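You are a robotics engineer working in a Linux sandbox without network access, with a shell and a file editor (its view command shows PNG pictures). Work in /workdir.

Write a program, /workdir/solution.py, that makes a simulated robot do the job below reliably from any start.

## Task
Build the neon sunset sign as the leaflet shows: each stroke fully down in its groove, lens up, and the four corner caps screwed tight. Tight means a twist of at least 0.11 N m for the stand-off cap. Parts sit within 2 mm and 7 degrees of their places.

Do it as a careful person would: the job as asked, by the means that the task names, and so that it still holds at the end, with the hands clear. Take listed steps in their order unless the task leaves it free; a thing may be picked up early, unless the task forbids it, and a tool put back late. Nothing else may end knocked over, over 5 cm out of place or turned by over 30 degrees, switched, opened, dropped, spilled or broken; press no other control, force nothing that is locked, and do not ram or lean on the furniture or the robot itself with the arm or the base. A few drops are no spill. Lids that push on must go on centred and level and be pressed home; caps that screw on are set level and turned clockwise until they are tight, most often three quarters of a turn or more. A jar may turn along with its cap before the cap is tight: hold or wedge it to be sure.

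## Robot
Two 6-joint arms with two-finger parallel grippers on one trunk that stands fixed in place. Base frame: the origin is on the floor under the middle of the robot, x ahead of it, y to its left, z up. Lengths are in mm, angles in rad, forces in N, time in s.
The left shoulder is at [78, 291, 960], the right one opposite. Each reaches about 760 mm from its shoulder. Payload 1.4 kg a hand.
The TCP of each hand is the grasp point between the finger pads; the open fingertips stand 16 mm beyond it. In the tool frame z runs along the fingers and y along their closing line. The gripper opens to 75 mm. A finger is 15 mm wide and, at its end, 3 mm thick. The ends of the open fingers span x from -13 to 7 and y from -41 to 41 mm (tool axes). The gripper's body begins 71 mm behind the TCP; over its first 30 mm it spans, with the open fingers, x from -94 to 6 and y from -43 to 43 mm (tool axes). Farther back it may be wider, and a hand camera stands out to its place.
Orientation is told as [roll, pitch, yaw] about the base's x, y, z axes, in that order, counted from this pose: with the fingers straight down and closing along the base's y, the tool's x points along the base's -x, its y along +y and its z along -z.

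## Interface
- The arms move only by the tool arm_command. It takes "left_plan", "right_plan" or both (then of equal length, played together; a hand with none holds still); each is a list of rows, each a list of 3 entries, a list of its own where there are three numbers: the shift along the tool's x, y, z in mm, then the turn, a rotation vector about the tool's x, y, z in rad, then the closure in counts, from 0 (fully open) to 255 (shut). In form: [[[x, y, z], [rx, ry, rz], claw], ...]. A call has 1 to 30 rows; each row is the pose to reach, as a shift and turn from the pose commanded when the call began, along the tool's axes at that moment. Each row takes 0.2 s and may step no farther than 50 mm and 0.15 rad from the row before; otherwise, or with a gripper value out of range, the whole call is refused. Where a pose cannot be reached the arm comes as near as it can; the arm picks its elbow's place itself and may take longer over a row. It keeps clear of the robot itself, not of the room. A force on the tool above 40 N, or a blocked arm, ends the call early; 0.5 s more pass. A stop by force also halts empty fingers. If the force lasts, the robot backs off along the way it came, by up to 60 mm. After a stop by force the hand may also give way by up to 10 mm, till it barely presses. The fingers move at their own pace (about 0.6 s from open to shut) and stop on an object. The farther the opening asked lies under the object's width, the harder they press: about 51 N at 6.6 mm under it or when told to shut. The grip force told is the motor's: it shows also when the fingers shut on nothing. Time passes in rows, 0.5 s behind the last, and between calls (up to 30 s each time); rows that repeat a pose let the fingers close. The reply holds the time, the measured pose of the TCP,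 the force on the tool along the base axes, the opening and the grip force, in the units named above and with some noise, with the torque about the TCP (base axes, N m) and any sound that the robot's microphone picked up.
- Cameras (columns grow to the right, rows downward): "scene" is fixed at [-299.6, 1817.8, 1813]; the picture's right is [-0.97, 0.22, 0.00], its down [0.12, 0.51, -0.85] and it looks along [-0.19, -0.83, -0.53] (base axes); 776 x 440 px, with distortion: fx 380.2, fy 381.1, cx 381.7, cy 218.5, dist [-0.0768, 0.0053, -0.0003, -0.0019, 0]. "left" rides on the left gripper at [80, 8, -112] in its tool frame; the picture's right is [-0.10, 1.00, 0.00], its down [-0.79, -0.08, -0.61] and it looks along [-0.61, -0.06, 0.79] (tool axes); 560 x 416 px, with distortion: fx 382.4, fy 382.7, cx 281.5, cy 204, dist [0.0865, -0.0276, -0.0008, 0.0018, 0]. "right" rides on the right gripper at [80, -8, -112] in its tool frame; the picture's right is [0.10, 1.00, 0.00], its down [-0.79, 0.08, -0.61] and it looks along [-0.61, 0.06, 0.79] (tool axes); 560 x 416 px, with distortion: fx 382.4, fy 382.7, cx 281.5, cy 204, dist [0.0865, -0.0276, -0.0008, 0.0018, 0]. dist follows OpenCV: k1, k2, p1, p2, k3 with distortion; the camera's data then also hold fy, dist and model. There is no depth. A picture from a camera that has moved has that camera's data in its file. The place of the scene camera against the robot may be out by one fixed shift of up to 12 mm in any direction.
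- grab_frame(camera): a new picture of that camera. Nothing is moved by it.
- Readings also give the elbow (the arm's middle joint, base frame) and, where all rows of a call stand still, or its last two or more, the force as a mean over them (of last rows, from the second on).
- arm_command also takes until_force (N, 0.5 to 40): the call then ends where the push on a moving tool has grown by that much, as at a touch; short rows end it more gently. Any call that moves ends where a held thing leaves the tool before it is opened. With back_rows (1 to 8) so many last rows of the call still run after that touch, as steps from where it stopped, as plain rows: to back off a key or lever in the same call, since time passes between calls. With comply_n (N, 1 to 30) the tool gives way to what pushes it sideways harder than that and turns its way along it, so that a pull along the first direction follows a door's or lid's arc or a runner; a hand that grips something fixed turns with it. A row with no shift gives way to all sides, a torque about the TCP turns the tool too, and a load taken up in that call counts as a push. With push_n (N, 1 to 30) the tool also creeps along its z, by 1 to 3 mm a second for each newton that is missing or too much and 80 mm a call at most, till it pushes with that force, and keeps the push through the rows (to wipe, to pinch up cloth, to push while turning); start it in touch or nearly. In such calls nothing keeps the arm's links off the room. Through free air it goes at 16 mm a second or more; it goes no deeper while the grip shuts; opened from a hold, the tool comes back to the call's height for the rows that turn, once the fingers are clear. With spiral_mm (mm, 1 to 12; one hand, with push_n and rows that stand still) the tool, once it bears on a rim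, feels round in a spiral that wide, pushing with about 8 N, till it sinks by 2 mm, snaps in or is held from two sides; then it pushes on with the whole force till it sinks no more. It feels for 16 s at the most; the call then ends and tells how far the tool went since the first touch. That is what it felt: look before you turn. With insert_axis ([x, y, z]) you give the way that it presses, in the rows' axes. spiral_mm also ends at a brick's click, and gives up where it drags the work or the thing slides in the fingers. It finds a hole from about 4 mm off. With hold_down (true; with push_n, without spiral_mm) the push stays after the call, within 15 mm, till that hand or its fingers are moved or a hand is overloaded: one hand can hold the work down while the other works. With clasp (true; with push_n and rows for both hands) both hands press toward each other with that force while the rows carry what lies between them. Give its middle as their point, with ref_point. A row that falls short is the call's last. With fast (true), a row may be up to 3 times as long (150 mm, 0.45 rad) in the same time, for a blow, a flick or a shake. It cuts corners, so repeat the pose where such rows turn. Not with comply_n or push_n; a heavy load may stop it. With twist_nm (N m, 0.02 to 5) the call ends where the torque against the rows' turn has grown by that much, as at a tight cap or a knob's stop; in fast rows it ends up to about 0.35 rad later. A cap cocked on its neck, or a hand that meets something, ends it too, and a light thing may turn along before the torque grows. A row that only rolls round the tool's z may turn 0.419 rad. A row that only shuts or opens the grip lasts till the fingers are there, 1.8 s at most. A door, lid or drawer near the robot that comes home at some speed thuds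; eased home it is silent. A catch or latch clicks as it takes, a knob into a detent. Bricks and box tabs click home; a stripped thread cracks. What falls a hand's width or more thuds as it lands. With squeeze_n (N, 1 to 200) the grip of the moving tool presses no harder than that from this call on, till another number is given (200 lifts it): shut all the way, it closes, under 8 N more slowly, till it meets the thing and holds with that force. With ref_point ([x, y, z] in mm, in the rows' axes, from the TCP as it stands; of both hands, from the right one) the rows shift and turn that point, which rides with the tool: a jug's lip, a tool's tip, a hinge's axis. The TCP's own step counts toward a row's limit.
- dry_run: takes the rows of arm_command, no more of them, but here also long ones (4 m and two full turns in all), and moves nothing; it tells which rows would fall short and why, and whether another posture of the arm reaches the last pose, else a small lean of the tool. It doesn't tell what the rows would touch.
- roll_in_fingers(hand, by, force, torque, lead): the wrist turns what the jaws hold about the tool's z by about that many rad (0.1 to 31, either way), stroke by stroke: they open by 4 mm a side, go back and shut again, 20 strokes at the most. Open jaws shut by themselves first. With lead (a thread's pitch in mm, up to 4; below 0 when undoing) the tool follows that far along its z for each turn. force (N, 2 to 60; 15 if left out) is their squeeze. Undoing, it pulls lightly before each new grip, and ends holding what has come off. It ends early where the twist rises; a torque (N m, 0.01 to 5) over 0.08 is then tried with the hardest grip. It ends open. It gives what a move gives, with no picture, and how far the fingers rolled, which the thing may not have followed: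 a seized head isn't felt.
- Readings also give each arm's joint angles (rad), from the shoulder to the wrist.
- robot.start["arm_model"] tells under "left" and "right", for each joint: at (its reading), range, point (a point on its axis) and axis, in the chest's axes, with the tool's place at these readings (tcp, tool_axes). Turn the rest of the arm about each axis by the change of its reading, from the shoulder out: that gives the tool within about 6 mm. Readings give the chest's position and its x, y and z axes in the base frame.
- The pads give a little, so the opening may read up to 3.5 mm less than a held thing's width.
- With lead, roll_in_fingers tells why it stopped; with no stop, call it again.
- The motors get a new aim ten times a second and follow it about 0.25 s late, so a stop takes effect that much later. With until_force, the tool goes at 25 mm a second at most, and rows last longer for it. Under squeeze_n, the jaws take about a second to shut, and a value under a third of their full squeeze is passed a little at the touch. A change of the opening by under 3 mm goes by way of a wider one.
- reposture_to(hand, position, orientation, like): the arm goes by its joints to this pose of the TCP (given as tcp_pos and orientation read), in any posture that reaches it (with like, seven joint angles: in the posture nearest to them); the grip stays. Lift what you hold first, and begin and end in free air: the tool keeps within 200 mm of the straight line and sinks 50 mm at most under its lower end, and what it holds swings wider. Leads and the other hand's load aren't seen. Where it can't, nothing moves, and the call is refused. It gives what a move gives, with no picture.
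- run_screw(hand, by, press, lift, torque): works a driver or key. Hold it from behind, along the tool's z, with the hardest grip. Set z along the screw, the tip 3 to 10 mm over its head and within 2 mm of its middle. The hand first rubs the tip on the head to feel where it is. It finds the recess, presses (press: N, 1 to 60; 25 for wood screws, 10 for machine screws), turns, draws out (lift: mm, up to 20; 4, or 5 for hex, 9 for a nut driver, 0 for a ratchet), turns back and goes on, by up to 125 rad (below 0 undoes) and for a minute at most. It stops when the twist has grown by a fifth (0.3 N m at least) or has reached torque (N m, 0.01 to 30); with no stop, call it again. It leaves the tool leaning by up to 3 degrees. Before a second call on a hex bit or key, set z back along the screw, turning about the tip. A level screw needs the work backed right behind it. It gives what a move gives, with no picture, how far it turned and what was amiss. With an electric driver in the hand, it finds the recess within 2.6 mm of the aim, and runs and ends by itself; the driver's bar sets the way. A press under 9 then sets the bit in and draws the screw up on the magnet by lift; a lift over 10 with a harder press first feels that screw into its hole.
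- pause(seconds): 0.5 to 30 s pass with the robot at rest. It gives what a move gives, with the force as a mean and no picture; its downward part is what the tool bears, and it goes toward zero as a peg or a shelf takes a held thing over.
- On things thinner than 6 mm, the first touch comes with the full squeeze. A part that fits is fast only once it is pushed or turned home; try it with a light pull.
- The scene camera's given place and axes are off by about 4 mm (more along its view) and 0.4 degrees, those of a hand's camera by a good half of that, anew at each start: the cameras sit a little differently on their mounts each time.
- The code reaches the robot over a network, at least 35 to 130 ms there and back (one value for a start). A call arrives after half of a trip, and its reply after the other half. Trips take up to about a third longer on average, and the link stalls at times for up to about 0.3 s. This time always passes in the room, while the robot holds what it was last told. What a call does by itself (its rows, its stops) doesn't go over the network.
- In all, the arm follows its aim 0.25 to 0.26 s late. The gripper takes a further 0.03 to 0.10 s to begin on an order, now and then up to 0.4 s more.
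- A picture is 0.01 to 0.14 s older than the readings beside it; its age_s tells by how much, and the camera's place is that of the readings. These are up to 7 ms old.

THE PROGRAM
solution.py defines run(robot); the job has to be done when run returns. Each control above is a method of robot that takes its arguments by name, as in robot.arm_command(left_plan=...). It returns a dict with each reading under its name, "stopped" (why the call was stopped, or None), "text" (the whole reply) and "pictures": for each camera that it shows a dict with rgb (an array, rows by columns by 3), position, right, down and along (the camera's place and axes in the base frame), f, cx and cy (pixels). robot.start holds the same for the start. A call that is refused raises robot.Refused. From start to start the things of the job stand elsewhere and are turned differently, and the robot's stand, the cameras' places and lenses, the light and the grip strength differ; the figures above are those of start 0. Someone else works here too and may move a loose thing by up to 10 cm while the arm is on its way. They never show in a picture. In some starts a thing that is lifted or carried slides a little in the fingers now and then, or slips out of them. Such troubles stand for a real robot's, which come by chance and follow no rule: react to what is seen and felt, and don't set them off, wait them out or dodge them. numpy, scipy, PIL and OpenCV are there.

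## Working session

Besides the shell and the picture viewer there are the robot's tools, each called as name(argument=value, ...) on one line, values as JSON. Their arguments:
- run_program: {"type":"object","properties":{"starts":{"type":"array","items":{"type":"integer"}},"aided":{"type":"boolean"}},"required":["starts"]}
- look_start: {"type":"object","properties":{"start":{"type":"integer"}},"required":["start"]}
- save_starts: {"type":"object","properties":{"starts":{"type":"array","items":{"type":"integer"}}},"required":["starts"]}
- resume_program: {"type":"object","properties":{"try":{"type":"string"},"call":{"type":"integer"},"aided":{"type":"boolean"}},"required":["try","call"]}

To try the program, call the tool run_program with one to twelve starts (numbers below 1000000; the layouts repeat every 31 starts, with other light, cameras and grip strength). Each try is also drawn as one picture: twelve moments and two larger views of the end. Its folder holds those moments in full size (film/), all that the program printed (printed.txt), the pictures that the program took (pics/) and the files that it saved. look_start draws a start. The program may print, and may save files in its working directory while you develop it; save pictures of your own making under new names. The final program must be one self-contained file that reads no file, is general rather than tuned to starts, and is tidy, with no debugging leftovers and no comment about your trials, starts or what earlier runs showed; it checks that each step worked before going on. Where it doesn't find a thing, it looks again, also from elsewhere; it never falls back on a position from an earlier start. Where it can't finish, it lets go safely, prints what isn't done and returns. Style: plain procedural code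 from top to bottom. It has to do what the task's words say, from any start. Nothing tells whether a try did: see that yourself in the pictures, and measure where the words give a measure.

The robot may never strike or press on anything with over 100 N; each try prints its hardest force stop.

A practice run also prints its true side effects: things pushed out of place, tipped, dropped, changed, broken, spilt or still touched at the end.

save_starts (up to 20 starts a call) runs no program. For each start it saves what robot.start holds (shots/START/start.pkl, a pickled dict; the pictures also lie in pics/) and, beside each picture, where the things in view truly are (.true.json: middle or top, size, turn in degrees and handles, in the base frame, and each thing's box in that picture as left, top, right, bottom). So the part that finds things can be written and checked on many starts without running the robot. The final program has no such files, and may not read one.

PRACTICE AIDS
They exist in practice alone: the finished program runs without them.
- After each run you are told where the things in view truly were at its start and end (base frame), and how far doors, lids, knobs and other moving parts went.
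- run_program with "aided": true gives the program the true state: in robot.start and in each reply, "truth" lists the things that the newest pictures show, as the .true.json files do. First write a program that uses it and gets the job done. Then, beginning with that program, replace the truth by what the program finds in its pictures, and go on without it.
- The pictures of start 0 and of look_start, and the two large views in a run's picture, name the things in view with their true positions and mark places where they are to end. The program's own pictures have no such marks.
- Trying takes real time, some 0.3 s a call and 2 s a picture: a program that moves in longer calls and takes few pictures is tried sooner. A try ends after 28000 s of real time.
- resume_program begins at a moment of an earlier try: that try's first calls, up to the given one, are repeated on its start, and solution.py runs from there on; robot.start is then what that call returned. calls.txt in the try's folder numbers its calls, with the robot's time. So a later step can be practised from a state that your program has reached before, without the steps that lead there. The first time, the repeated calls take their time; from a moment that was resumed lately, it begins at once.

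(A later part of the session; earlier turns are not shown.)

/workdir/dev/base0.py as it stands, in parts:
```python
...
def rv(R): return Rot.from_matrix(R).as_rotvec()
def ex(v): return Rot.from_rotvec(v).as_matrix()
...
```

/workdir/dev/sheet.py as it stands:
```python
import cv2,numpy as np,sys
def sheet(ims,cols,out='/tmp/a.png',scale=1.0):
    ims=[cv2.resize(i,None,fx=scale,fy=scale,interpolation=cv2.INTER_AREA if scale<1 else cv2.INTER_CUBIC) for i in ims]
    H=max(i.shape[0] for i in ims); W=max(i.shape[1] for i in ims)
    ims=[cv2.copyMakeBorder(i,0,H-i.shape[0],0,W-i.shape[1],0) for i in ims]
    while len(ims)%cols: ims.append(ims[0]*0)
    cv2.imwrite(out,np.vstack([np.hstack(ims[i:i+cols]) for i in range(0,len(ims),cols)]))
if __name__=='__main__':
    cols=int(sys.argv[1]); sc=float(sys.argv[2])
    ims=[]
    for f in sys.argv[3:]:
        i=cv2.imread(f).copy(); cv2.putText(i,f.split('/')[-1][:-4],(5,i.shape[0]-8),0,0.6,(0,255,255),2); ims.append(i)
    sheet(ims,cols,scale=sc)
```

View /tmp/a.png

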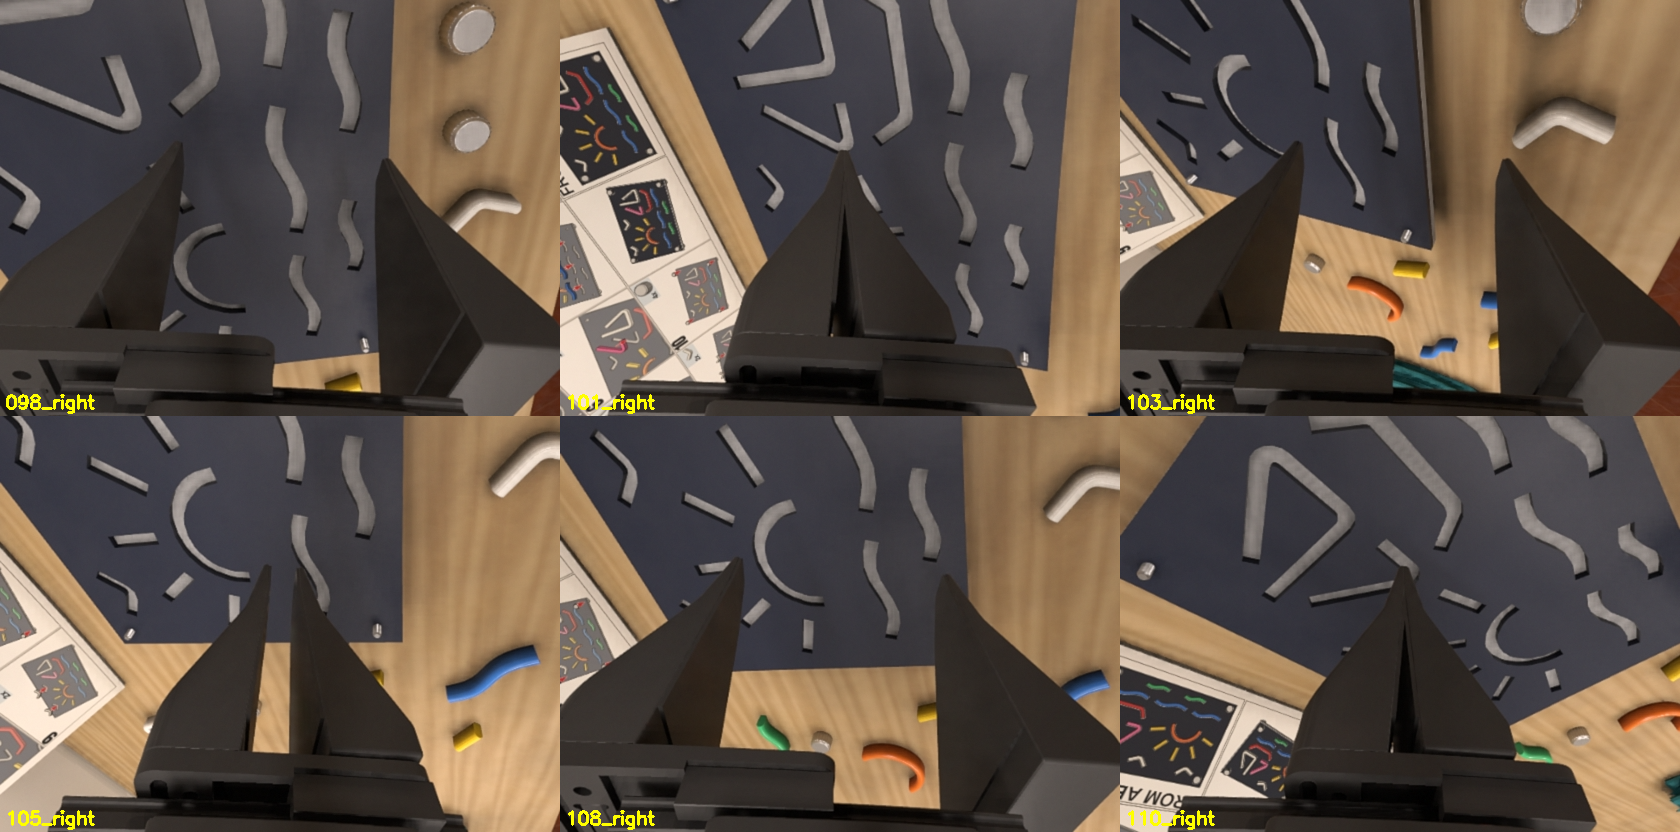

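```bash
cd /workdir/dev; cat > cam0.py <<'EOF'
from base0 import *
def camof(P):
    R=np.array([P['right'],P['down'],P['along']]).T
    u,s,vt=np.linalg.svd(R); R=u@vt
    return dict(R=R,p=np.array(P['position'],float),K=np.array([P['f'],P.get('fy',P['f']),P['cx'],P['cy']]),d=np.array(P.get('dist',np.zeros(5))),rgb=P['rgb'])
def projc(c,Q):
    x=Q[...,0]/Q[...,2]; y=Q[...,1]/Q[...,2]; k1,k2,p1,p2,k3=c['d']
    r2=np.minimum(x*x+y*y,2.0); f=1+r2*(k1+r2*(k2+r2*k3))
    xd=x*f+2*p1*x*y+p2*(r2+2*x*x); yd=y*f+p1*(r2+2*y*y)+2*p2*x*y
    return np.stack([c['K'][0]*xd+c['K'][2],c['K'][1]*yd+c['K'][3]],-1)
def proj(c,X): return projc(c,(X-c['p'])@c['R'])
def rays(c,uv):
    K=np.array([[c['K'][0],0,c['K'][2]],[0,c['K'][1],c['K'][3]],[0,0,1]])
    n=cv2.undistortPoints(np.asarray(uv,float).reshape(-1,1,2),K,c['d']).reshape(-1,2)
    return np.c_[n,np.ones(len(n))]@c['R'].T
def onplane(c,uv,z):
    d=rays(c,uv); return c['p']+d*((z-c['p'][2])/d[:,2])[:,None]
def grabs(path):
    L=pickle.load(open(path,'rb')); out=[]; last=None
    for tag,r,h,cmd in L:
        if tag=='move': last=r
        if tag=='grab':
            c=camof(r['pictures'][h]); c['h']=h; c['read']=last; c['truth']=r.get('truth'); c['cmd']=cmd[h]; out.append(c)
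    return out
EOF
python3 - <<'EOF'
from cam0 import *
from sheet import sheet
G=grabs('../runs/005_start0/log.pkl')
print(G[0]['truth'][:2] if G[0]['truth'] else None)
Rb=ex([0,0,np.radians(-95)]); B=np.array([498,-26,770.])
gx,gy=np.meshgrid(np.arange(-200,200,1.),np.arange(150,-150,-1.))
X=np.stack([gx,gy,0*gx],-1)@Rb.T+B
ims=[]
for c in G[1::5]:
    uv=proj(c,X).astype(np.float32); uv[((X-c['p'])@c['R'])[...,2]<10]=-1
    im=cv2.remap(c['rgb'][...,::-1],uv[...,0],uv[...,1],1)
    cv2.rectangle(im,(30,30),(370,270),(0,255,0),1); ims.append(im)
sheet(ims,4)
EOF
```

```text
[{'name': 'grooved backboard', 'centre': [498.0, -26.0, 760.0], 'size': [340.0, 240.0, 40.0], 'yaw': -95.0, 'tilt': 0, 'foot_top_z': [740.0, 780.0]}, {'name': 'neon sun', 'centre': [485.0, 318.0, 748.0], 'size': [80.0, 41.0, 15.0], 'yaw': 123.0, 'tilt': 0, 'foot_top_z': [740.0, 755.0]}]
```

View /tmp/a.png

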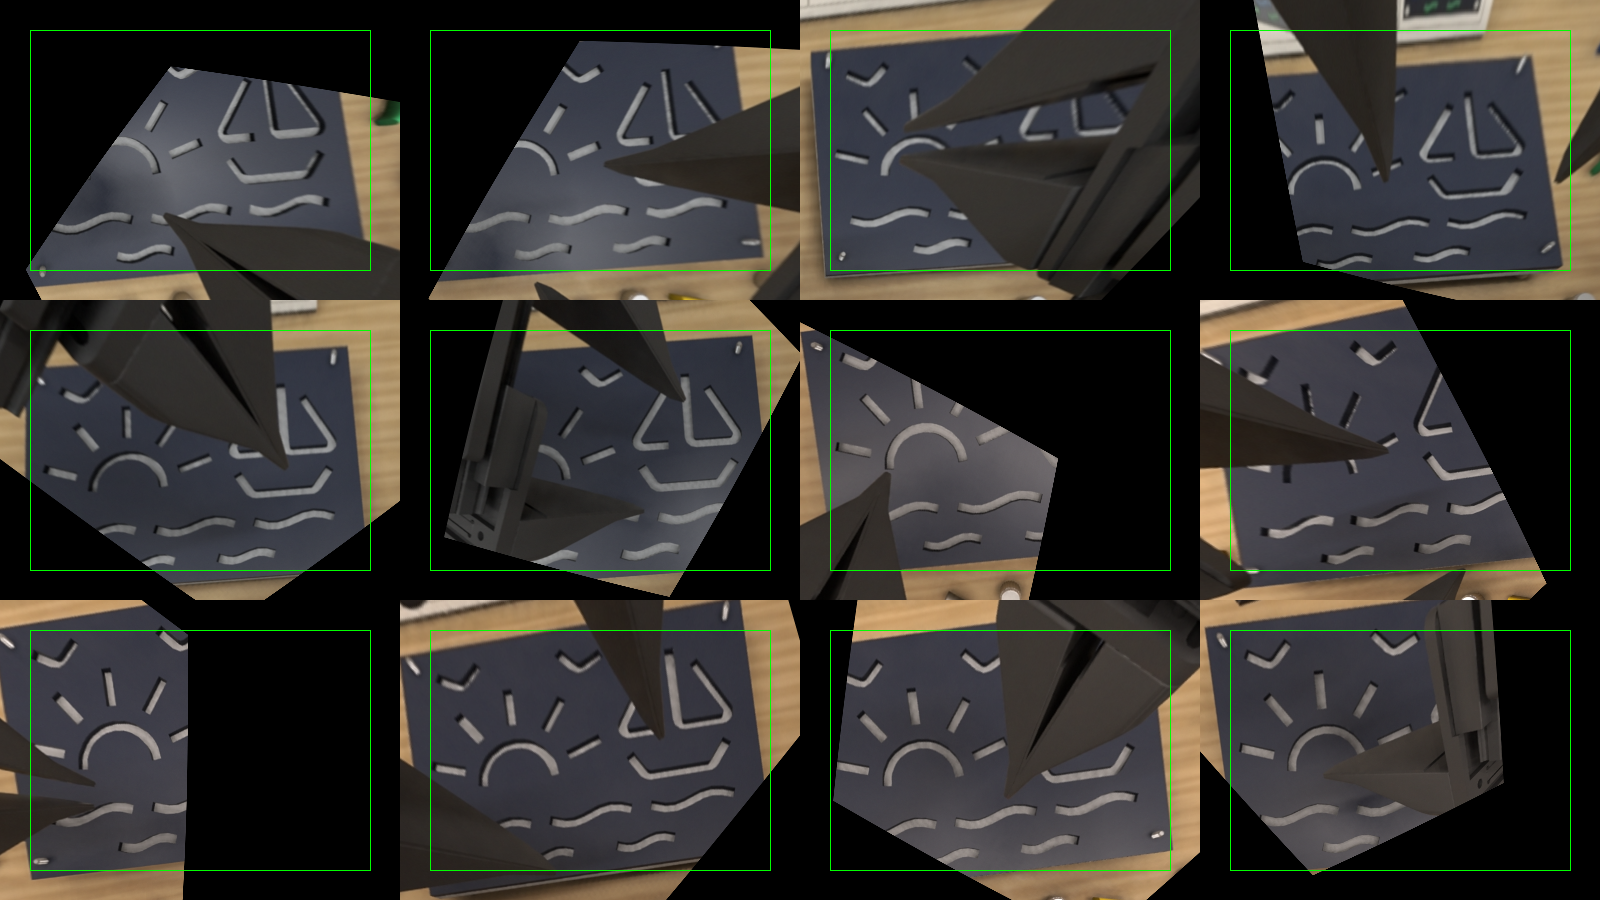

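```bash
cd /workdir/dev; python3 - <<'EOF'
from cam0 import *
from sheet import sheet
G=grabs('../runs/005_start0/log.pkl')
Rb=ex([0,0,np.radians(-95+6.3)]); B=np.array([498,-26,770.])
gx,gy=np.meshgrid(np.arange(-210,210,.5),np.arange(160,-160,-.5))
X=np.stack([gx,gy,0*gx],-1)@Rb.T+B
ims=[]
for c in [G[46],G[21]]:
    uv=proj(c,X).astype(np.float32); uv[((X-c['p'])@c['R'])[...,2]<10]=-1
    im=cv2.remap(c['rgb'][...,::-1],uv[...,0],uv[...,1],1)
    im=cv2.convertScaleAbs(im,alpha=1.4)
    ims.append(im)
sheet(ims,2)
EOF
```

```text
(no output)
```

View /tmp/a.png

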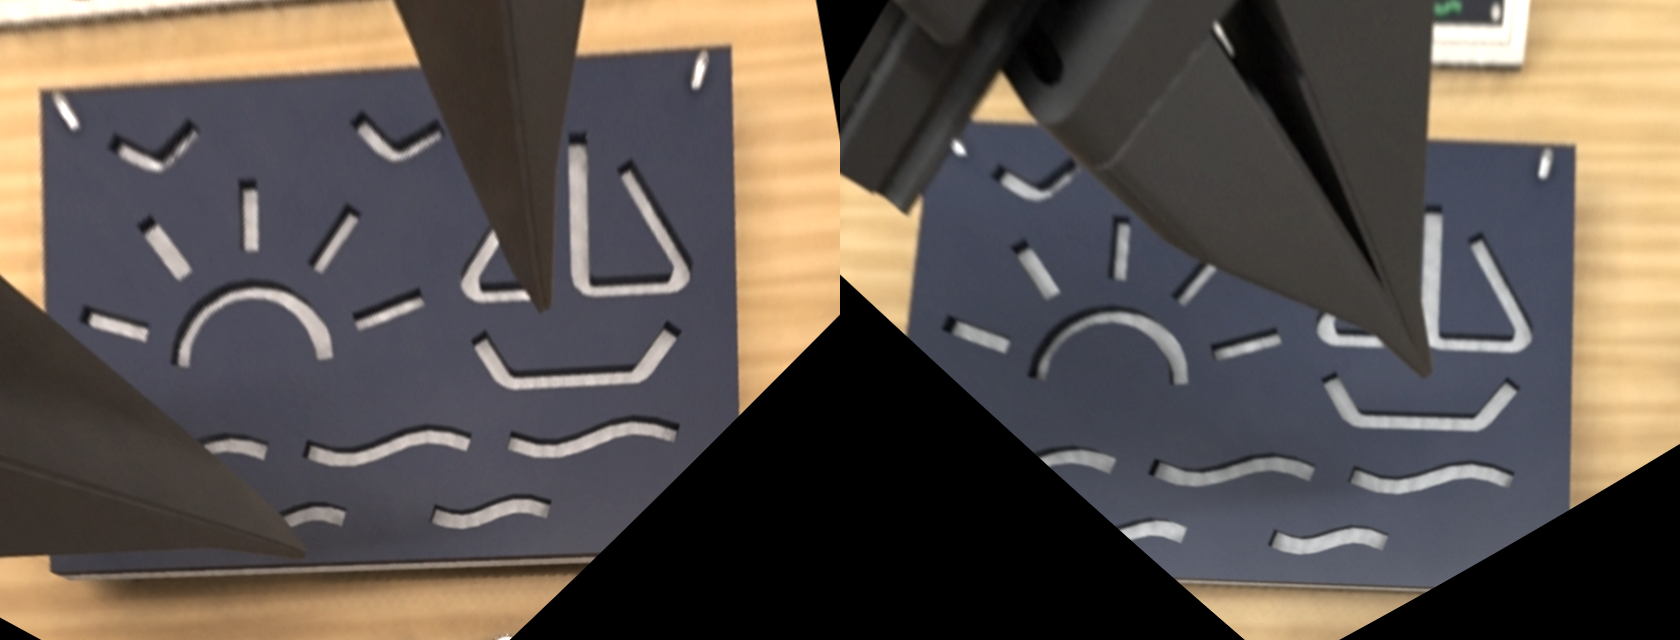

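```bash
cd /workdir/dev; cat > board0.py <<'EOF'
from cam0 import *
def fillet(P,r,n=6):
    P=np.array(P,float); out=[P[0]]
    for a,b,c in zip(P,P[1:],P[2:]):
        u=(a-b)/np.linalg.norm(a-b); v=(c-b)/np.linalg.norm(c-b)
        half=math.acos(u@v)/2; t=r/math.tan(half); m=(u+v)/np.linalg.norm(u+v); o=b+m*r/math.sin(half)
        a0=math.atan2(*(b+u*t-o)[::-1]); da=(math.pi-2*half)*(-1 if u[0]*v[1]-u[1]*v[0]>0 else 1)
        out+= [o+r*np.array([math.cos(a0+da*k/n),math.sin(a0+da*k/n)]) for k in range(n+1)]
    return np.array(out+[P[-1]])
def line(kind,p):
    if kind=='sun':
        a=np.linspace(math.pi-p[1],p[1],40); return p[0]*np.c_[np.cos(a),np.sin(a)]
    if kind=='ray': return np.array([[-p[0],0],[p[0],0]])
    if kind=='hull': return fillet([[-p[0],p[2]],[-p[1],0],[p[1],0],[p[0],p[2]]],p[3])
    if kind=='main': return fillet([[0,p[0]],[0,0],[p[1],0],[p[2],p[3]]],p[4])
    if kind=='jib': return fillet([[p[0],p[1]],[0,0],[p[2],0]],p[3])
    if kind in('long','short'):
        x=np.linspace(-1,1,41); return np.c_[p[0]*x,p[1]*np.sin(math.pi*x)]
    if kind=='gull': return fillet([[-p[0],p[1]],[0,0],[p[0],p[1]]],p[2])
def resample(C,n,f0=0,f1=1):
    s=np.r_[0,np.cumsum(np.linalg.norm(np.diff(C,axis=0),axis=1))]
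    t=np.linspace(f0,f1,n)*s[-1]
    f=lambda t:np.c_[np.interp(t,s,C[:,0]),np.interp(t,s,C[:,1])]
    T=f(t+.3)-f(t-.3); return f(t),T/np.linalg.norm(T,axis=1)[:,None]
NS=dict(sun=40,ray=10,hull=40,main=60,jib=36,long=30,short=20,gull=18)
def edges(M):
    Ps,Ns,I=[],[],[]
    for i,(k,x,y,a) in enumerate(M['g']):
        L=line(k,M['s'][k]); n=NS[k]
        C,T=resample(L,n,.5/n,1-.5/n); N=T[:,::-1]*[-1,1]
        E,TE=resample(L,2); TE=TE*[[-1],[1]]; NE=TE[:,::-1]*[-1,1]
        P=np.vstack([C+M['w']*N,C-M['w']*N,E+NE*1.3,E-NE*1.3]); Nn=np.vstack([N,-N,TE,TE])
        R=ex([0,0,a])[:2,:2]
        Ps.append(P@R.T+[x,y]); Ns.append(Nn@R.T); I+= [i]*len(P)
    for sg in(1,-1):
        t=np.linspace(-1,1,40)*.97
        Ps+=[np.c_[t*170,0*t+120*sg],np.c_[0*t+170*sg,t*120]]; Ns+=[np.tile([0,sg],(40,1)),np.tile([sg,0],(40,1))]; I+=[-1]*80
    return np.vstack(Ps),np.vstack(Ns).astype(float),np.array(I)
if __name__=='__main__':
    H=cv2.getPerspectiveTransform(np.float32([[41,91],[731,45],[744,549],[50,571]]),np.float32([[-170,120],[170,120],[170,-120],[-170,-120]]))
    f=lambda *p: np.round(cv2.perspectiveTransform(np.float32([p]),H)[0],1).tolist()
    print('gull',f((114,143),(160,168),(195,127)),f((357,122),(398,156),(440,127)))
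    print('sun',f((180,366),(252,288),(325,358)))
    print('rays',f((84,316),(148,333),(145,222),(186,277),(248,181),(252,251),(355,209),(318,268),(424,298),(357,322)))
    print('hull',f((478,335),(510,381),(640,374),(677,326)))
    print('main',f((577,133),(582,289),(692,283),(624,164)))
    print('jib',f((462,294),(545,290)))
    print('waves',f((267,449),(306,448),(470,441),(511,439),(678,431),(346,515),(434,512),(550,508)))
EOF
python3 board0.py
```

```text
gull [[-133.0, 91.5999984741211], [-109.80000305175781, 77.80000305175781], [-91.69999694824219, 97.0]] [[-10.699999809265137, 94.5], [9.100000381469727, 76.5999984741211], [30.0, 89.5]]
sun [[-101.69999694824219, -20.899999618530273], [-64.69999694824219, 15.899999618530273], [-29.100000381469727, -20.200000762939453]]
rays [[-150.10000610351562, 6.199999809265137], [-117.5999984741211, -3.799999952316284], [-118.0, 51.400001525878906], [-97.69999694824219, 23.0], [-65.5999984741211, 68.69999694824219], [-64.30000305175781, 34.099998474121094], [-12.600000381469727, 51.900001525878906], [-31.600000381469727, 24.0], [20.299999237060547, 6.699999809265137], [-12.899999618530273, -3.4000000953674316]]
hull [[46.099998474121094, -12.5], [61.099998474121094, -35.5], [123.19999694824219, -34.900001525878906], [141.3000030517578, -12.699999809265137]]
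main [[96.0999984741211, 82.5], [96.69999694824219, 7.199999809265137], [148.8000030517578, 7.400000095367432], [118.0999984741211, 66.19999694824219]]
jib [[38.79999923706055, 7.699999809265137], [78.9000015258789, 7.599999904632568]]
waves [[-58.900001525878906, -63.599998474121094], [-39.400001525878906, -63.900001525878906], [41.0, -63.599998474121094], [60.900001525878906, -63.5], [140.5, -62.79999923706055], [-20.399999618530273, -97.30000305175781], [22.799999237060547, -97.30000305175781], [78.80000305175781, -97.4000015258789]]
```

```bash
cd /workdir/dev; cat > fitb.py <<'EOF'
from board0 import *
from scipy.ndimage import map_coordinates
from scipy.optimize import least_squares
M=dict(w=4.4,D=5.5,s=dict(sun=[36,0.0],ray=[17.5],hull=[48,32,22,6],main=[75,56,22,59,6],jib=[36,62,40,6],long=[40,-5],short=[28,-4],gull=[21,16,5]),
 g=[['sun',-65.3,-20,0]]+[['ray',-65.3+71.5*math.cos(a),-20+71.5*math.sin(a),a] for a in np.radians([162,126,90,54,18])]+[['hull',93,-35.3,0],['main',96.5,7.4,0],['jib',37,7.6,0],['long',-100,-63.6,0],['long',0.5,-63.6,0],['long',100.5,-63.6,0],['short',-49,-97.3,0],['short',50.5,-97.3,0],['gull',-111,77.5,0.12],['gull',9.5,76,-.12]])
def gray(c):
    if 'g' not in c: c['g']=cv2.GaussianBlur(c['rgb'].astype(np.float32).mean(2),(0,0),0.6)
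    return c['g']
def targets(M,E,p):
    P,N,I=E
    v=(p[:2]-P); s=(v*N).sum(1)/p[2]
    z=np.where((s<0)&(I>=0),-M['D'],0.)
    isend=np.zeros(len(P),bool)
    ok=np.where(I>=0,np.abs(s)*M['D']<2*M['w']-2.5,s<0)
    return np.c_[P,z],ok
def measure(c,R,p,M,E,rng):
    X,ok=targets(M,E,p); N=np.c_[E[1],0*X[:,0]]
    cc=dict(c,R=R,p=p); ok&=((X-p)@R)[:,2]>30
    u=proj(cc,X); T=np.c_[-N[:,1],N[:,0],N[:,2]]
    t=proj(cc,X+T*.5)-u; n=t[:,::-1]*[1,-1]; n/=np.linalg.norm(n,axis=1)[:,None]+1e-9
    n*=np.sign(((proj(cc,X+N*.5)-u)*n).sum(1))[:,None]
    ok&=(u[:,0]>2)&(u[:,0]<557)&(u[:,1]>2)&(u[:,1]<413)
    idx=np.where(ok)[0]; u=u[idx]; n=n[idx]
    k=np.arange(-rng-1,rng+1.01,.5)
    pts=u[:,None]+n[:,None]*k[None,:,None]
    pr=map_coordinates(gray(c),[pts[...,1],pts[...,0]],order=1,mode='nearest')
    g=(pr[:,:-2]-pr[:,2:])*np.where(E[2][idx]>=0,1,-1)[:,None]
    k=k[1:-1]
    j=np.argmax(g*np.exp(-.5*(k/rng)**2),1); good=(j>0)&(j<len(k)-1); j=np.clip(j,1,len(k)-2); r=np.arange(len(j))
    a,b,d=g[r,j-1],g[r,j],g[r,j+1]
    off=k[j]+.5*np.clip(.5*(a-d)/np.minimum(a-2*b+d,-1e-6),-1,1)
    good&=b>7
    return idx[good],(u+n*off[:,None])[good],n[good]
def fitpose(c,R,p,M,E,rngs=(10,8,6,4,3,2,2)):
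    for rng in rngs:
        idx,u,n=measure(c,R,p,M,E,rng); X=targets(M,E,p)[0][idx]
        def res(x): return ((proj(dict(c,R=ex(x[:3]/200)@R,p=p+x[3:]),X)-u)*n).sum(1)
        s=least_squares(lambda x:np.r_[res(x),x*.02],np.zeros(6),loss='cauchy',f_scale=rng/5,max_nfev=10)
        R=ex(s.x[:3]/200)@R; p=p+s.x[3:]
    e=res(s.x)
    return R,p,(np.abs(e)<.7).sum(),np.median(np.abs(e))
def template(M,sc,ang,W=230):
    im=np.zeros((2*W//sc,2*W//sc),np.float32)
    for k,x,y,a in M['g']:
        L=(line(k,M['s'][k])@ex([0,0,a])[:2,:2].T+[x,y])@ex([0,0,ang])[:2,:2].T
        cv2.polylines(im,[np.int32((L+W)/sc*8)],False,1,3,shift=3)
    im=cv2.GaussianBlur(im,(0,0),1.5); return im-cv2.GaussianBlur(im,(0,0),6)
def coarse(c,R,p,M):
    gx,gy=np.meshgrid(np.arange(-280,280,2.),np.arange(-280,280,2.)); X=np.stack([gx,gy,0*gx],-1)
    uv=proj(dict(c,R=R,p=p),X).astype(np.float32); uv[((X-p)@R)[...,2]<10]=-1
    im=cv2.remap(c['rgb'],uv[...,0],uv[...,1],1).min(2).astype(np.float32)
    op=cv2.morphologyEx(im,cv2.MORPH_OPEN,np.ones((8,8),np.uint8)); th=np.clip((im-op)/(op+10),0,.8)
    out=[]
    for ang in np.radians(np.arange(-12,12.1,2)):
        r=cv2.matchTemplate(th,template(M,2,ang),cv2.TM_CCORR); _,m,_,l=cv2.minMaxLoc(r); out.append((m,ang,np.array([l[0]*2-50,l[1]*2-50,0.])))
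    out.sort(key=lambda t:-t[0])
    return [(ex([0,0,-a])@R,ex([0,0,-a])@(p-t)) for m,a,t in out[:4]]
if __name__=='__main__':
    from sheet import sheet
    G=grabs('../runs/005_start0/log.pkl')
    Rb=ex([0,0,np.radians(-95)]); B=np.array([498,-26,770.]); E=edges(M); out=[]
    for c in G:
        R,p=Rb.T@c['R'],Rb.T@(c['p']-B)
        f=max([fitpose(c,R1,p1,M,E) for R1,p1 in coarse(c,R,p,M)],key=lambda f:f[2])
        print(c['h'],f[2],round(f[3],2),np.round(np.degrees(rv(Rb@f[0]@c['R'].T)),1),np.round(Rb@(f[1]-p),1)); out.append(f)
    pickle.dump(out,open('poses0.pkl','wb'))
EOF
time python3 fitb.py
```

```text
left 331 0.43 [ 0.6 -1.8 -4.3] [ -5.9 -13.9   4.8]
left 213 0.52 [-0.6 -1.4 -5.1] [  6.3 -16.9   0.1]
left 285 0.42 [ 0.5 -3.4 -4.6] [  1.2 -11.3   7. ]
left 245 0.44 [ 0.3 -3.8 -4.4] [ -1.6 -12.8   8. ]
left 139 0.51 [-1.2 -3.  -4.5] [  2.1 -10.6   1.2]
left 354 0.4 [ 0.5 -2.6 -4.6] [ -1.7 -13.2   5.3]
left 172 0.7 [ 0.2 -2.4 -4.4] [  1.5 -11.    5.4]
left 278 0.53 [-0.6 -1.6 -5. ] [  2.4 -12.3   0.8]
left 105 0.52 [ 3.  -2.7 -4.2] [ -7.8 -14.8  21.9]
left 319 0.51 [-0.3 -2.5 -4.6] [-0.9 -9.5  0.3]
left 221 0.62 [ 0.9 -2.2 -3.8] [-4.3 -7.7  4.9]
left 158 0.53 [ 1.4 -2.4 -3.7] [-2.3 -6.9  0.6]
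left 164 0.69 [ 1.2 -1.7 -4.1] [ -3.3 -10.1   6.5]
left 172 0.69 [-0.4 -3.1 -5. ] [ 0.8  0.9 -3.4]
left 215 0.6 [ 0.4 -2.9 -4.4] [-0.7  0.9 -1.2]
left 256 0.63 [ 0.  -2.8 -4.4] [-2.3  2.  -3. ]
left 189 0.65 [ 0.2 -4.  -4. ] [-5.4  0.7 -5.4]
left 161 0.48 [ 2.5 -1.7 -3.5] [-1.8 -3.9  2.2]
left 183 0.76 [ 0.7 -4.5 -3.8] [-9.5  2.5 -7.5]
left 113 0.59 [ 1.2 -4.7 -3.8] [-12.7  -1.1  -8. ]
left 227 0.52 [ 0.5 -3.6 -4.4] [-11.8   1.3  -5.6]
left 284 0.6 [-0.3 -4.  -4.2] [-13.    1.4  -6.9]
left 148 0.46 [ 1.8 -4.2 -3. ] [-13.9   0.1  -2. ]
left 194 0.58 [ 0.8 -4.1 -3.9] [-15.1  -0.   -4.8]
left 216 0.53 [ 1.9 -4.  -3.9] [-15.4  -6.3  -4.1]
left 152 0.45 [ 1.2 -2.8 -4. ] [-13.1  -2.6  -1.5]
left 219 0.64 [-0.4 -4.7 -4.1] [-17.6   0.4  -5.1]
left 216 0.53 [ 0.3 -4.6 -3.8] [-18.6   0.3  -6.5]
left 179 0.59 [ 1.5 -3.9 -3.5] [-16.5  -3.5  -2.4]
left 159 0.66 [ 0.7 -2.9 -4.2] [-13.1  -3.7  -3.1]
right 193 0.53 [ 0.7  0.3 -7.6] [-12.8 -16.5  -7. ]
right 194 0.36 [ 2.6  2.2 -6.7] [ -6.5 -20.  -13.8]
right 231 0.48 [ 2.1  2.3 -7.1] [-15.  -12.3  -9.6]
right 123 0.38 [ 2.9  1.1 -6.4] [-13.2 -15.4  -9.6]
right 90 0.13 [ 2.8  3.  -6.4] [-11.2 -15.5 -16. ]
right 226 0.49 [ 3.2  1.9 -6.4] [-15.1  -8.2  -8.7]
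right 113 0.65 [ 3.5  2.1 -5.5] [-11.5 -12.4 -11.1]
right 178 0.46 [ 1.3  3.2 -7. ] [-13.8  -1.4  -2.5]
right 187 0.47 [ 0.6  1.  -8.1] [-10.8  -5.1  -6.7]
right 236 0.5 [ 3.   0.3 -6.8] [-12.   -2.4 -11.3]
right 89 0.51 [ 2.5  2.7 -5.9] [-9.9 -6.2 -9.2]
right 178 0.44 [ 1.9  2.1 -6.9] [-9.7 -4.2 -8.7]
right 213 0.47 [ 2.   1.2 -7.5] [-9.  -5.4 -9.9]
right 245 0.51 [ 1.2  1.9 -7.7] [-9.2  1.9 -2.3]
right 158 0.52 [ 2.5  2.8 -6.3] [-10.8   0.3  -5.2]
right 244 0.68 [ 0.4  1.4 -7.7] [-8.1  6.2 -0.3]
right 368 0.49 [ 1.9 -0.2 -7.4] [-4.8  4.5 -8.7]
right 122 0.42 [ 1.9  0.6 -7.5] [ 4.7  4.4 -1.8]
right 308 0.48 [ 1.   4.3 -6.9] [9.8 1.  6. ]
right 186 0.49 [ 3.6  2.7 -6. ] [7.4 1.8 7. ]
right 258 0.5 [ 2.7  3.  -5.9] [7.7 2.6 3.9]
right 249 0.49 [ 0.4  2.1 -7.7] [16.1  2.  -0.4]
right 216 0.59 [ 2.4  2.4 -6.8] [10.6 -1.3  3.8]
right 202 0.4 [ 3.   1.5 -6.9] [12.5 -3.3  4.4]
right 161 0.5 [ 3.   0.  -7.2] [14.8 -3.2  3.1]
right 262 0.45 [ 2.9  5.1 -5. ] [13.5 -8.1  6.7]
right 219 0.51 [ 2.2  5.3 -5.4] [16.2 -7.3  7.9]
right 258 0.46 [ 1.3  2.7 -7.4] [19.3 -6.3  0.1]
right 254 0.55 [ 2.1  1.4 -7.3] [17.3 -5.3  0.1]
right 187 0.57 [ 2.6  1.8 -6.7] [12.9 -7.8  3.6]
real	0m12.146s
user	0m12.021s
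sys	0m0.292s
```

```bash
cd /workdir/dev; cat > ba.py <<'EOF'
from fitb import *
import copy
from scipy.sparse import lil_matrix
G=grabs('../runs/005_start0/log.pkl'); poses=[f[:2] for f in pickle.load(open('poses0.pkl','rb'))]
def pack(M): return np.r_[M['w'],M['D'],np.concatenate([M['s'][k] for k in M['s']]),np.array([g[1:] for g in M['g']]).ravel()]
def unpack(x):
    m=dict(w=x[0],D=x[1],s={},g=[]); i=2
    for k in M['s']: n=len(M['s'][k]); m['s'][k]=list(x[i:i+n]); i+=n
    for g in M['g']: m['g'].append([g[0],*x[i:i+3]]); i+=3
    return m
x=pack(M)
for it,rng in enumerate([5,5,4,4,3,3,2,2,2,2]):
    m=unpack(x); E=edges(m)
    Ms=[]
    for j in range(len(x)):
        y=x.copy(); y[j]+=1e-3; mm=unpack(y); Ms.append((mm,edges(mm)))
    A=np.eye(len(x))*1e-3; b=np.zeros(len(x)); st=[]; alle=[]
    for ci,c in enumerate(G):
        R,p,_,_=fitpose(c,*poses[ci],m,E,(rng,)); poses[ci]=(R,p)
        idx,u,n=measure(c,R,p,m,E,rng)
        def res(X,R=R,p=p): return ((proj(dict(c,R=R,p=p),X)-u)*n).sum(1)
        X=targets(m,E,p)[0][idx]; e=res(X)
        Js=np.array([(res(targets(mm,EE,p)[0][idx])-e)/1e-3 for mm,EE in Ms]).T
        Js[np.abs(Js).max(1)>500]=0
        Jp=np.array([(res(X,ex(d[:3]/200)@R,p+d[3:])-e)/1e-3 for d in np.eye(6)*1e-3]).T
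        w=1/(1+(e/(rng/6))**2); alle.append(e)
        Hpp=Jp.T@(w[:,None]*Jp); Hsp=Js.T@(w[:,None]*Jp); K=Hsp@np.linalg.inv(Hpp)
        A+=Js.T@(w[:,None]*Js)-K@Hsp.T; b+=Js.T@(w*e)-K@(Jp.T@(w*e))
    x=x-1.5*np.linalg.solve(A,b)
    print(it,np.median(np.abs(np.concatenate(alle))))
m=unpack(x); print(round(m['w'],2),round(m['D'],2))
for k in m['s']: print(k,np.round(m['s'][k],2))
for g in m['g']: print(g[0],np.round(g[1:3],2),round(math.degrees(g[3]),2))
pickle.dump((m,poses),open('ba.pkl','wb'))
EOF
time python3 ba.py; python3 - <<'EOF'
from fitb import *
from sheet import sheet
G=grabs('../runs/005_start0/log.pkl'); m,poses=pickle.load(open('ba.pkl','rb')); E=edges(m)
ims=[]
for i in (38,46):
    c=G[i]; R,p=poses[i]
    im=cv2.resize(cv2.convertScaleAbs(c['rgb'][:260,:,::-1],alpha=1.3),None,fx=3,fy=3,interpolation=cv2.INTER_CUBIC)
    X,ok=targets(m,E,p)
    for u in proj(dict(c,R=R,p=p),X[ok]): cv2.circle(im,tuple(np.int32((u+.5)*3-.5+.5).tolist()),1,(0,255,0),-1)
    ims.append(im)
sheet(ims,1)
EOF
```

```text
0 0.6364060098474187
1 0.2816805697174073
2 0.16855537729992703
3 0.15510661183449564
4 0.14200379652846856
5 0.14150359237240911
6 0.13545705562884824
7 0.13531688190426222
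8 0.13605135813424876
9 0.13569364341609022
4.51 4.39
sun [ 3.588e+01 -1.000e-02]
ray [17.49]
hull [46.52 32.96 22.64 10.7 ]
main [74.46 53.96 21.74 58.37  7.29]
jib [40.25 60.4  38.46  7.12]
long [39.32 -7.16]
short [29.09 -0.67]
gull [21.46 16.22  9.32]
sun [-65.91 -20.03] 0.12
ray [-134.44    2.26] 162.01
ray [-108.26   38.32] 126.03
ray [-65.9   52.04] 89.95
ray [-23.57  38.29] 54.02
ray [2.57 2.28] 18.0
hull [ 92.37 -34.79] 0.48
main [96.06  8.  ] 0.01
jib [36.09  8.  ] 0.01
long [-100.13  -64.06] 6.77
long [-5.000e-02 -6.401e+01] 6.72
long [100.01 -63.73] 7.24
short [-49.61 -96.93] 6.85
short [ 49.75 -93.96] -4.2
gull [-110.66   79.18] 8.13
gull [ 6.51 77.22] -10.02
real	0m9.484s
user	0m17.793s
sys	0m0.116s
```

View /tmp/a.png

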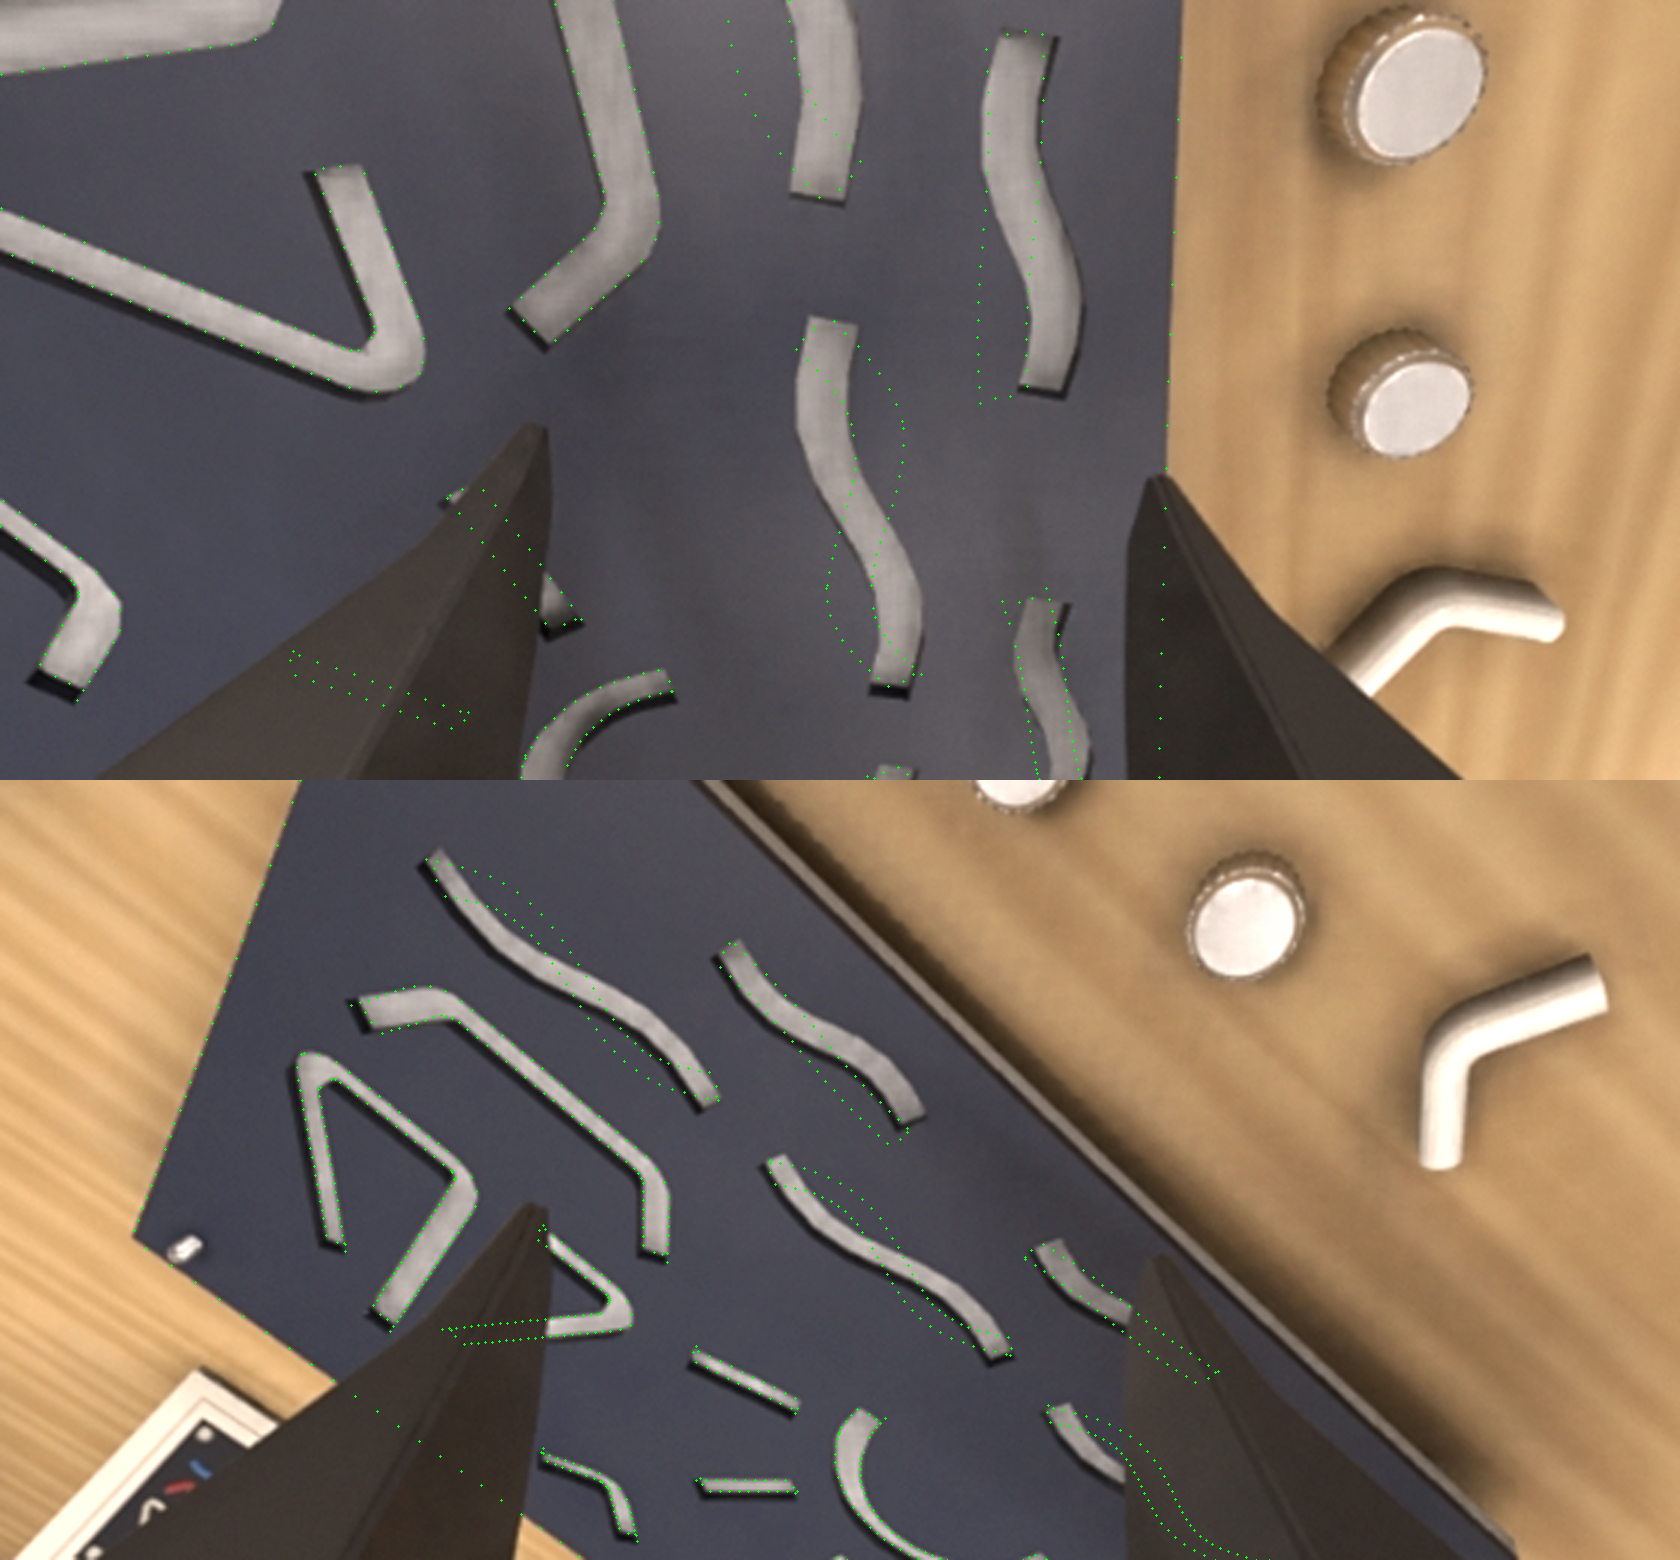

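```bash
cd /workdir/dev; python3 - <<'EOF'
import re
s=open('fitb.py').read()
a=s.index('M=dict('); b=s.index('def gray')
s=s[:a]+"""M=dict(w=4.5,D=4.5,s=dict(sun=[36,0.0],ray=[17.5],hull=[48.3,32,22.3,8],main=[74.5,54,21.7,58.4,7.3],jib=[40.3,60.4,38.5,7.1],long=[40.5,5,0],short=[28.5,3.7,0],gull=[21.4,16.3,9.3]),
 g=[['sun',-66,-20,0]]+[['ray',-66+72*math.cos(a),-20+72*math.sin(a),a] for a in np.radians([162,126,90,54,18])]+[['hull',94,-35.3,0],['main',96,8,0],['jib',36,8,0],['long',-100,-64,0],['long',0,-64,0],['long',100,-64,0],['short',-50,-97,0],['short',50,-97,0],['gull',-110.7,79.2,0.14],['gull',6.5,77.2,-.175]])
"""+s[b:]
open('fitb.py','w').write(s)
s=open('board0.py').read()
s=s.replace("p[1]*np.sin(math.pi*x)]","p[1]*np.sin(math.pi*x)+p[2]*np.sin(2*math.pi*x)]")
open('board0.py','w').write(s)
EOF
python3 fitb.py >/dev/null; python3 ba.py; python3 - <<'EOF'
from fitb import *
from sheet import sheet
G=grabs('../runs/005_start0/log.pkl'); m,poses=pickle.load(open('ba.pkl','rb')); E=edges(m)
# mosaic of the floor plane from near-overhead views
gx,gy=np.meshgrid(np.arange(-175,175,.22),np.arange(125,-125,-.22))
X=np.stack([gx,gy,0*gx-2],-1); acc=0; W=0
for c,(R,p) in zip(G,poses):
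    uv=proj(dict(c,R=R,p=p),X).astype(np.float32); Z=((X-p)@R)[...,2]
    d=p-X; dn=np.linalg.norm(d,axis=-1)
    w=(d[...,2]/dn)**30/dn**4*((Z>10)&(uv[...,0]>1)&(uv[...,0]<558)&(uv[...,1]>1)&(uv[...,1]<138))
    im=cv2.remap(c['rgb'][...,::-1],uv[...,0],uv[...,1],1)
    acc=acc+im*w[...,None]; W=W+w
im=np.uint8(np.clip(acc/(W[...,None]+1e-30)*1.3,0,255))
for u in E[0]: cv2.circle(im,(int((u[0]+175)/.22+.5),int((125-u[1])/.22+.5)),1,(0,255,0),-1)
cv2.imwrite('/tmp/a.png',im)
EOF
```

```text
0 0.24266387871994688
1 0.1671205190841062
2 0.13354600928898758
3 0.12291413671967691
4 0.12085537217818987
5 0.11978495965919127
6 0.11827232746164575
7 0.11727334874336526
8 0.1172690105839392
9 0.11714929030468228
4.5 4.36
sun [ 3.588e+01 -1.000e-02]
ray [17.48]
hull [46.5  32.96 22.63 10.73]
main [74.43 53.95 21.75 58.35  7.29]
jib [40.26 60.38 38.46  7.12]
long [4.033e+01 4.850e+00 1.000e-02]
short [2.836e+01 3.400e+00 1.000e-02]
gull [21.44 16.22  9.34]
sun [-65.91 -20.  ] 0.12
ray [-134.43    2.3 ] 162.0
ray [-108.26   38.35] 126.03
ray [-65.9   52.06] 89.94
ray [-23.57  38.31] 54.01
ray [2.56 2.31] 17.99
hull [ 92.35 -34.77] 0.48
main [96.05  8.01] 0.01
jib [36.08  8.02] 0.01
long [-99.8  -63.96] -0.35
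long [  0.16 -63.95] -0.34
long [100.11 -63.95] -0.37
short [-49.96 -97.96] -0.45
short [ 49.98 -97.95] -0.42
gull [-110.65   79.19] 8.12
gull [ 6.51 77.22] -10.01
```

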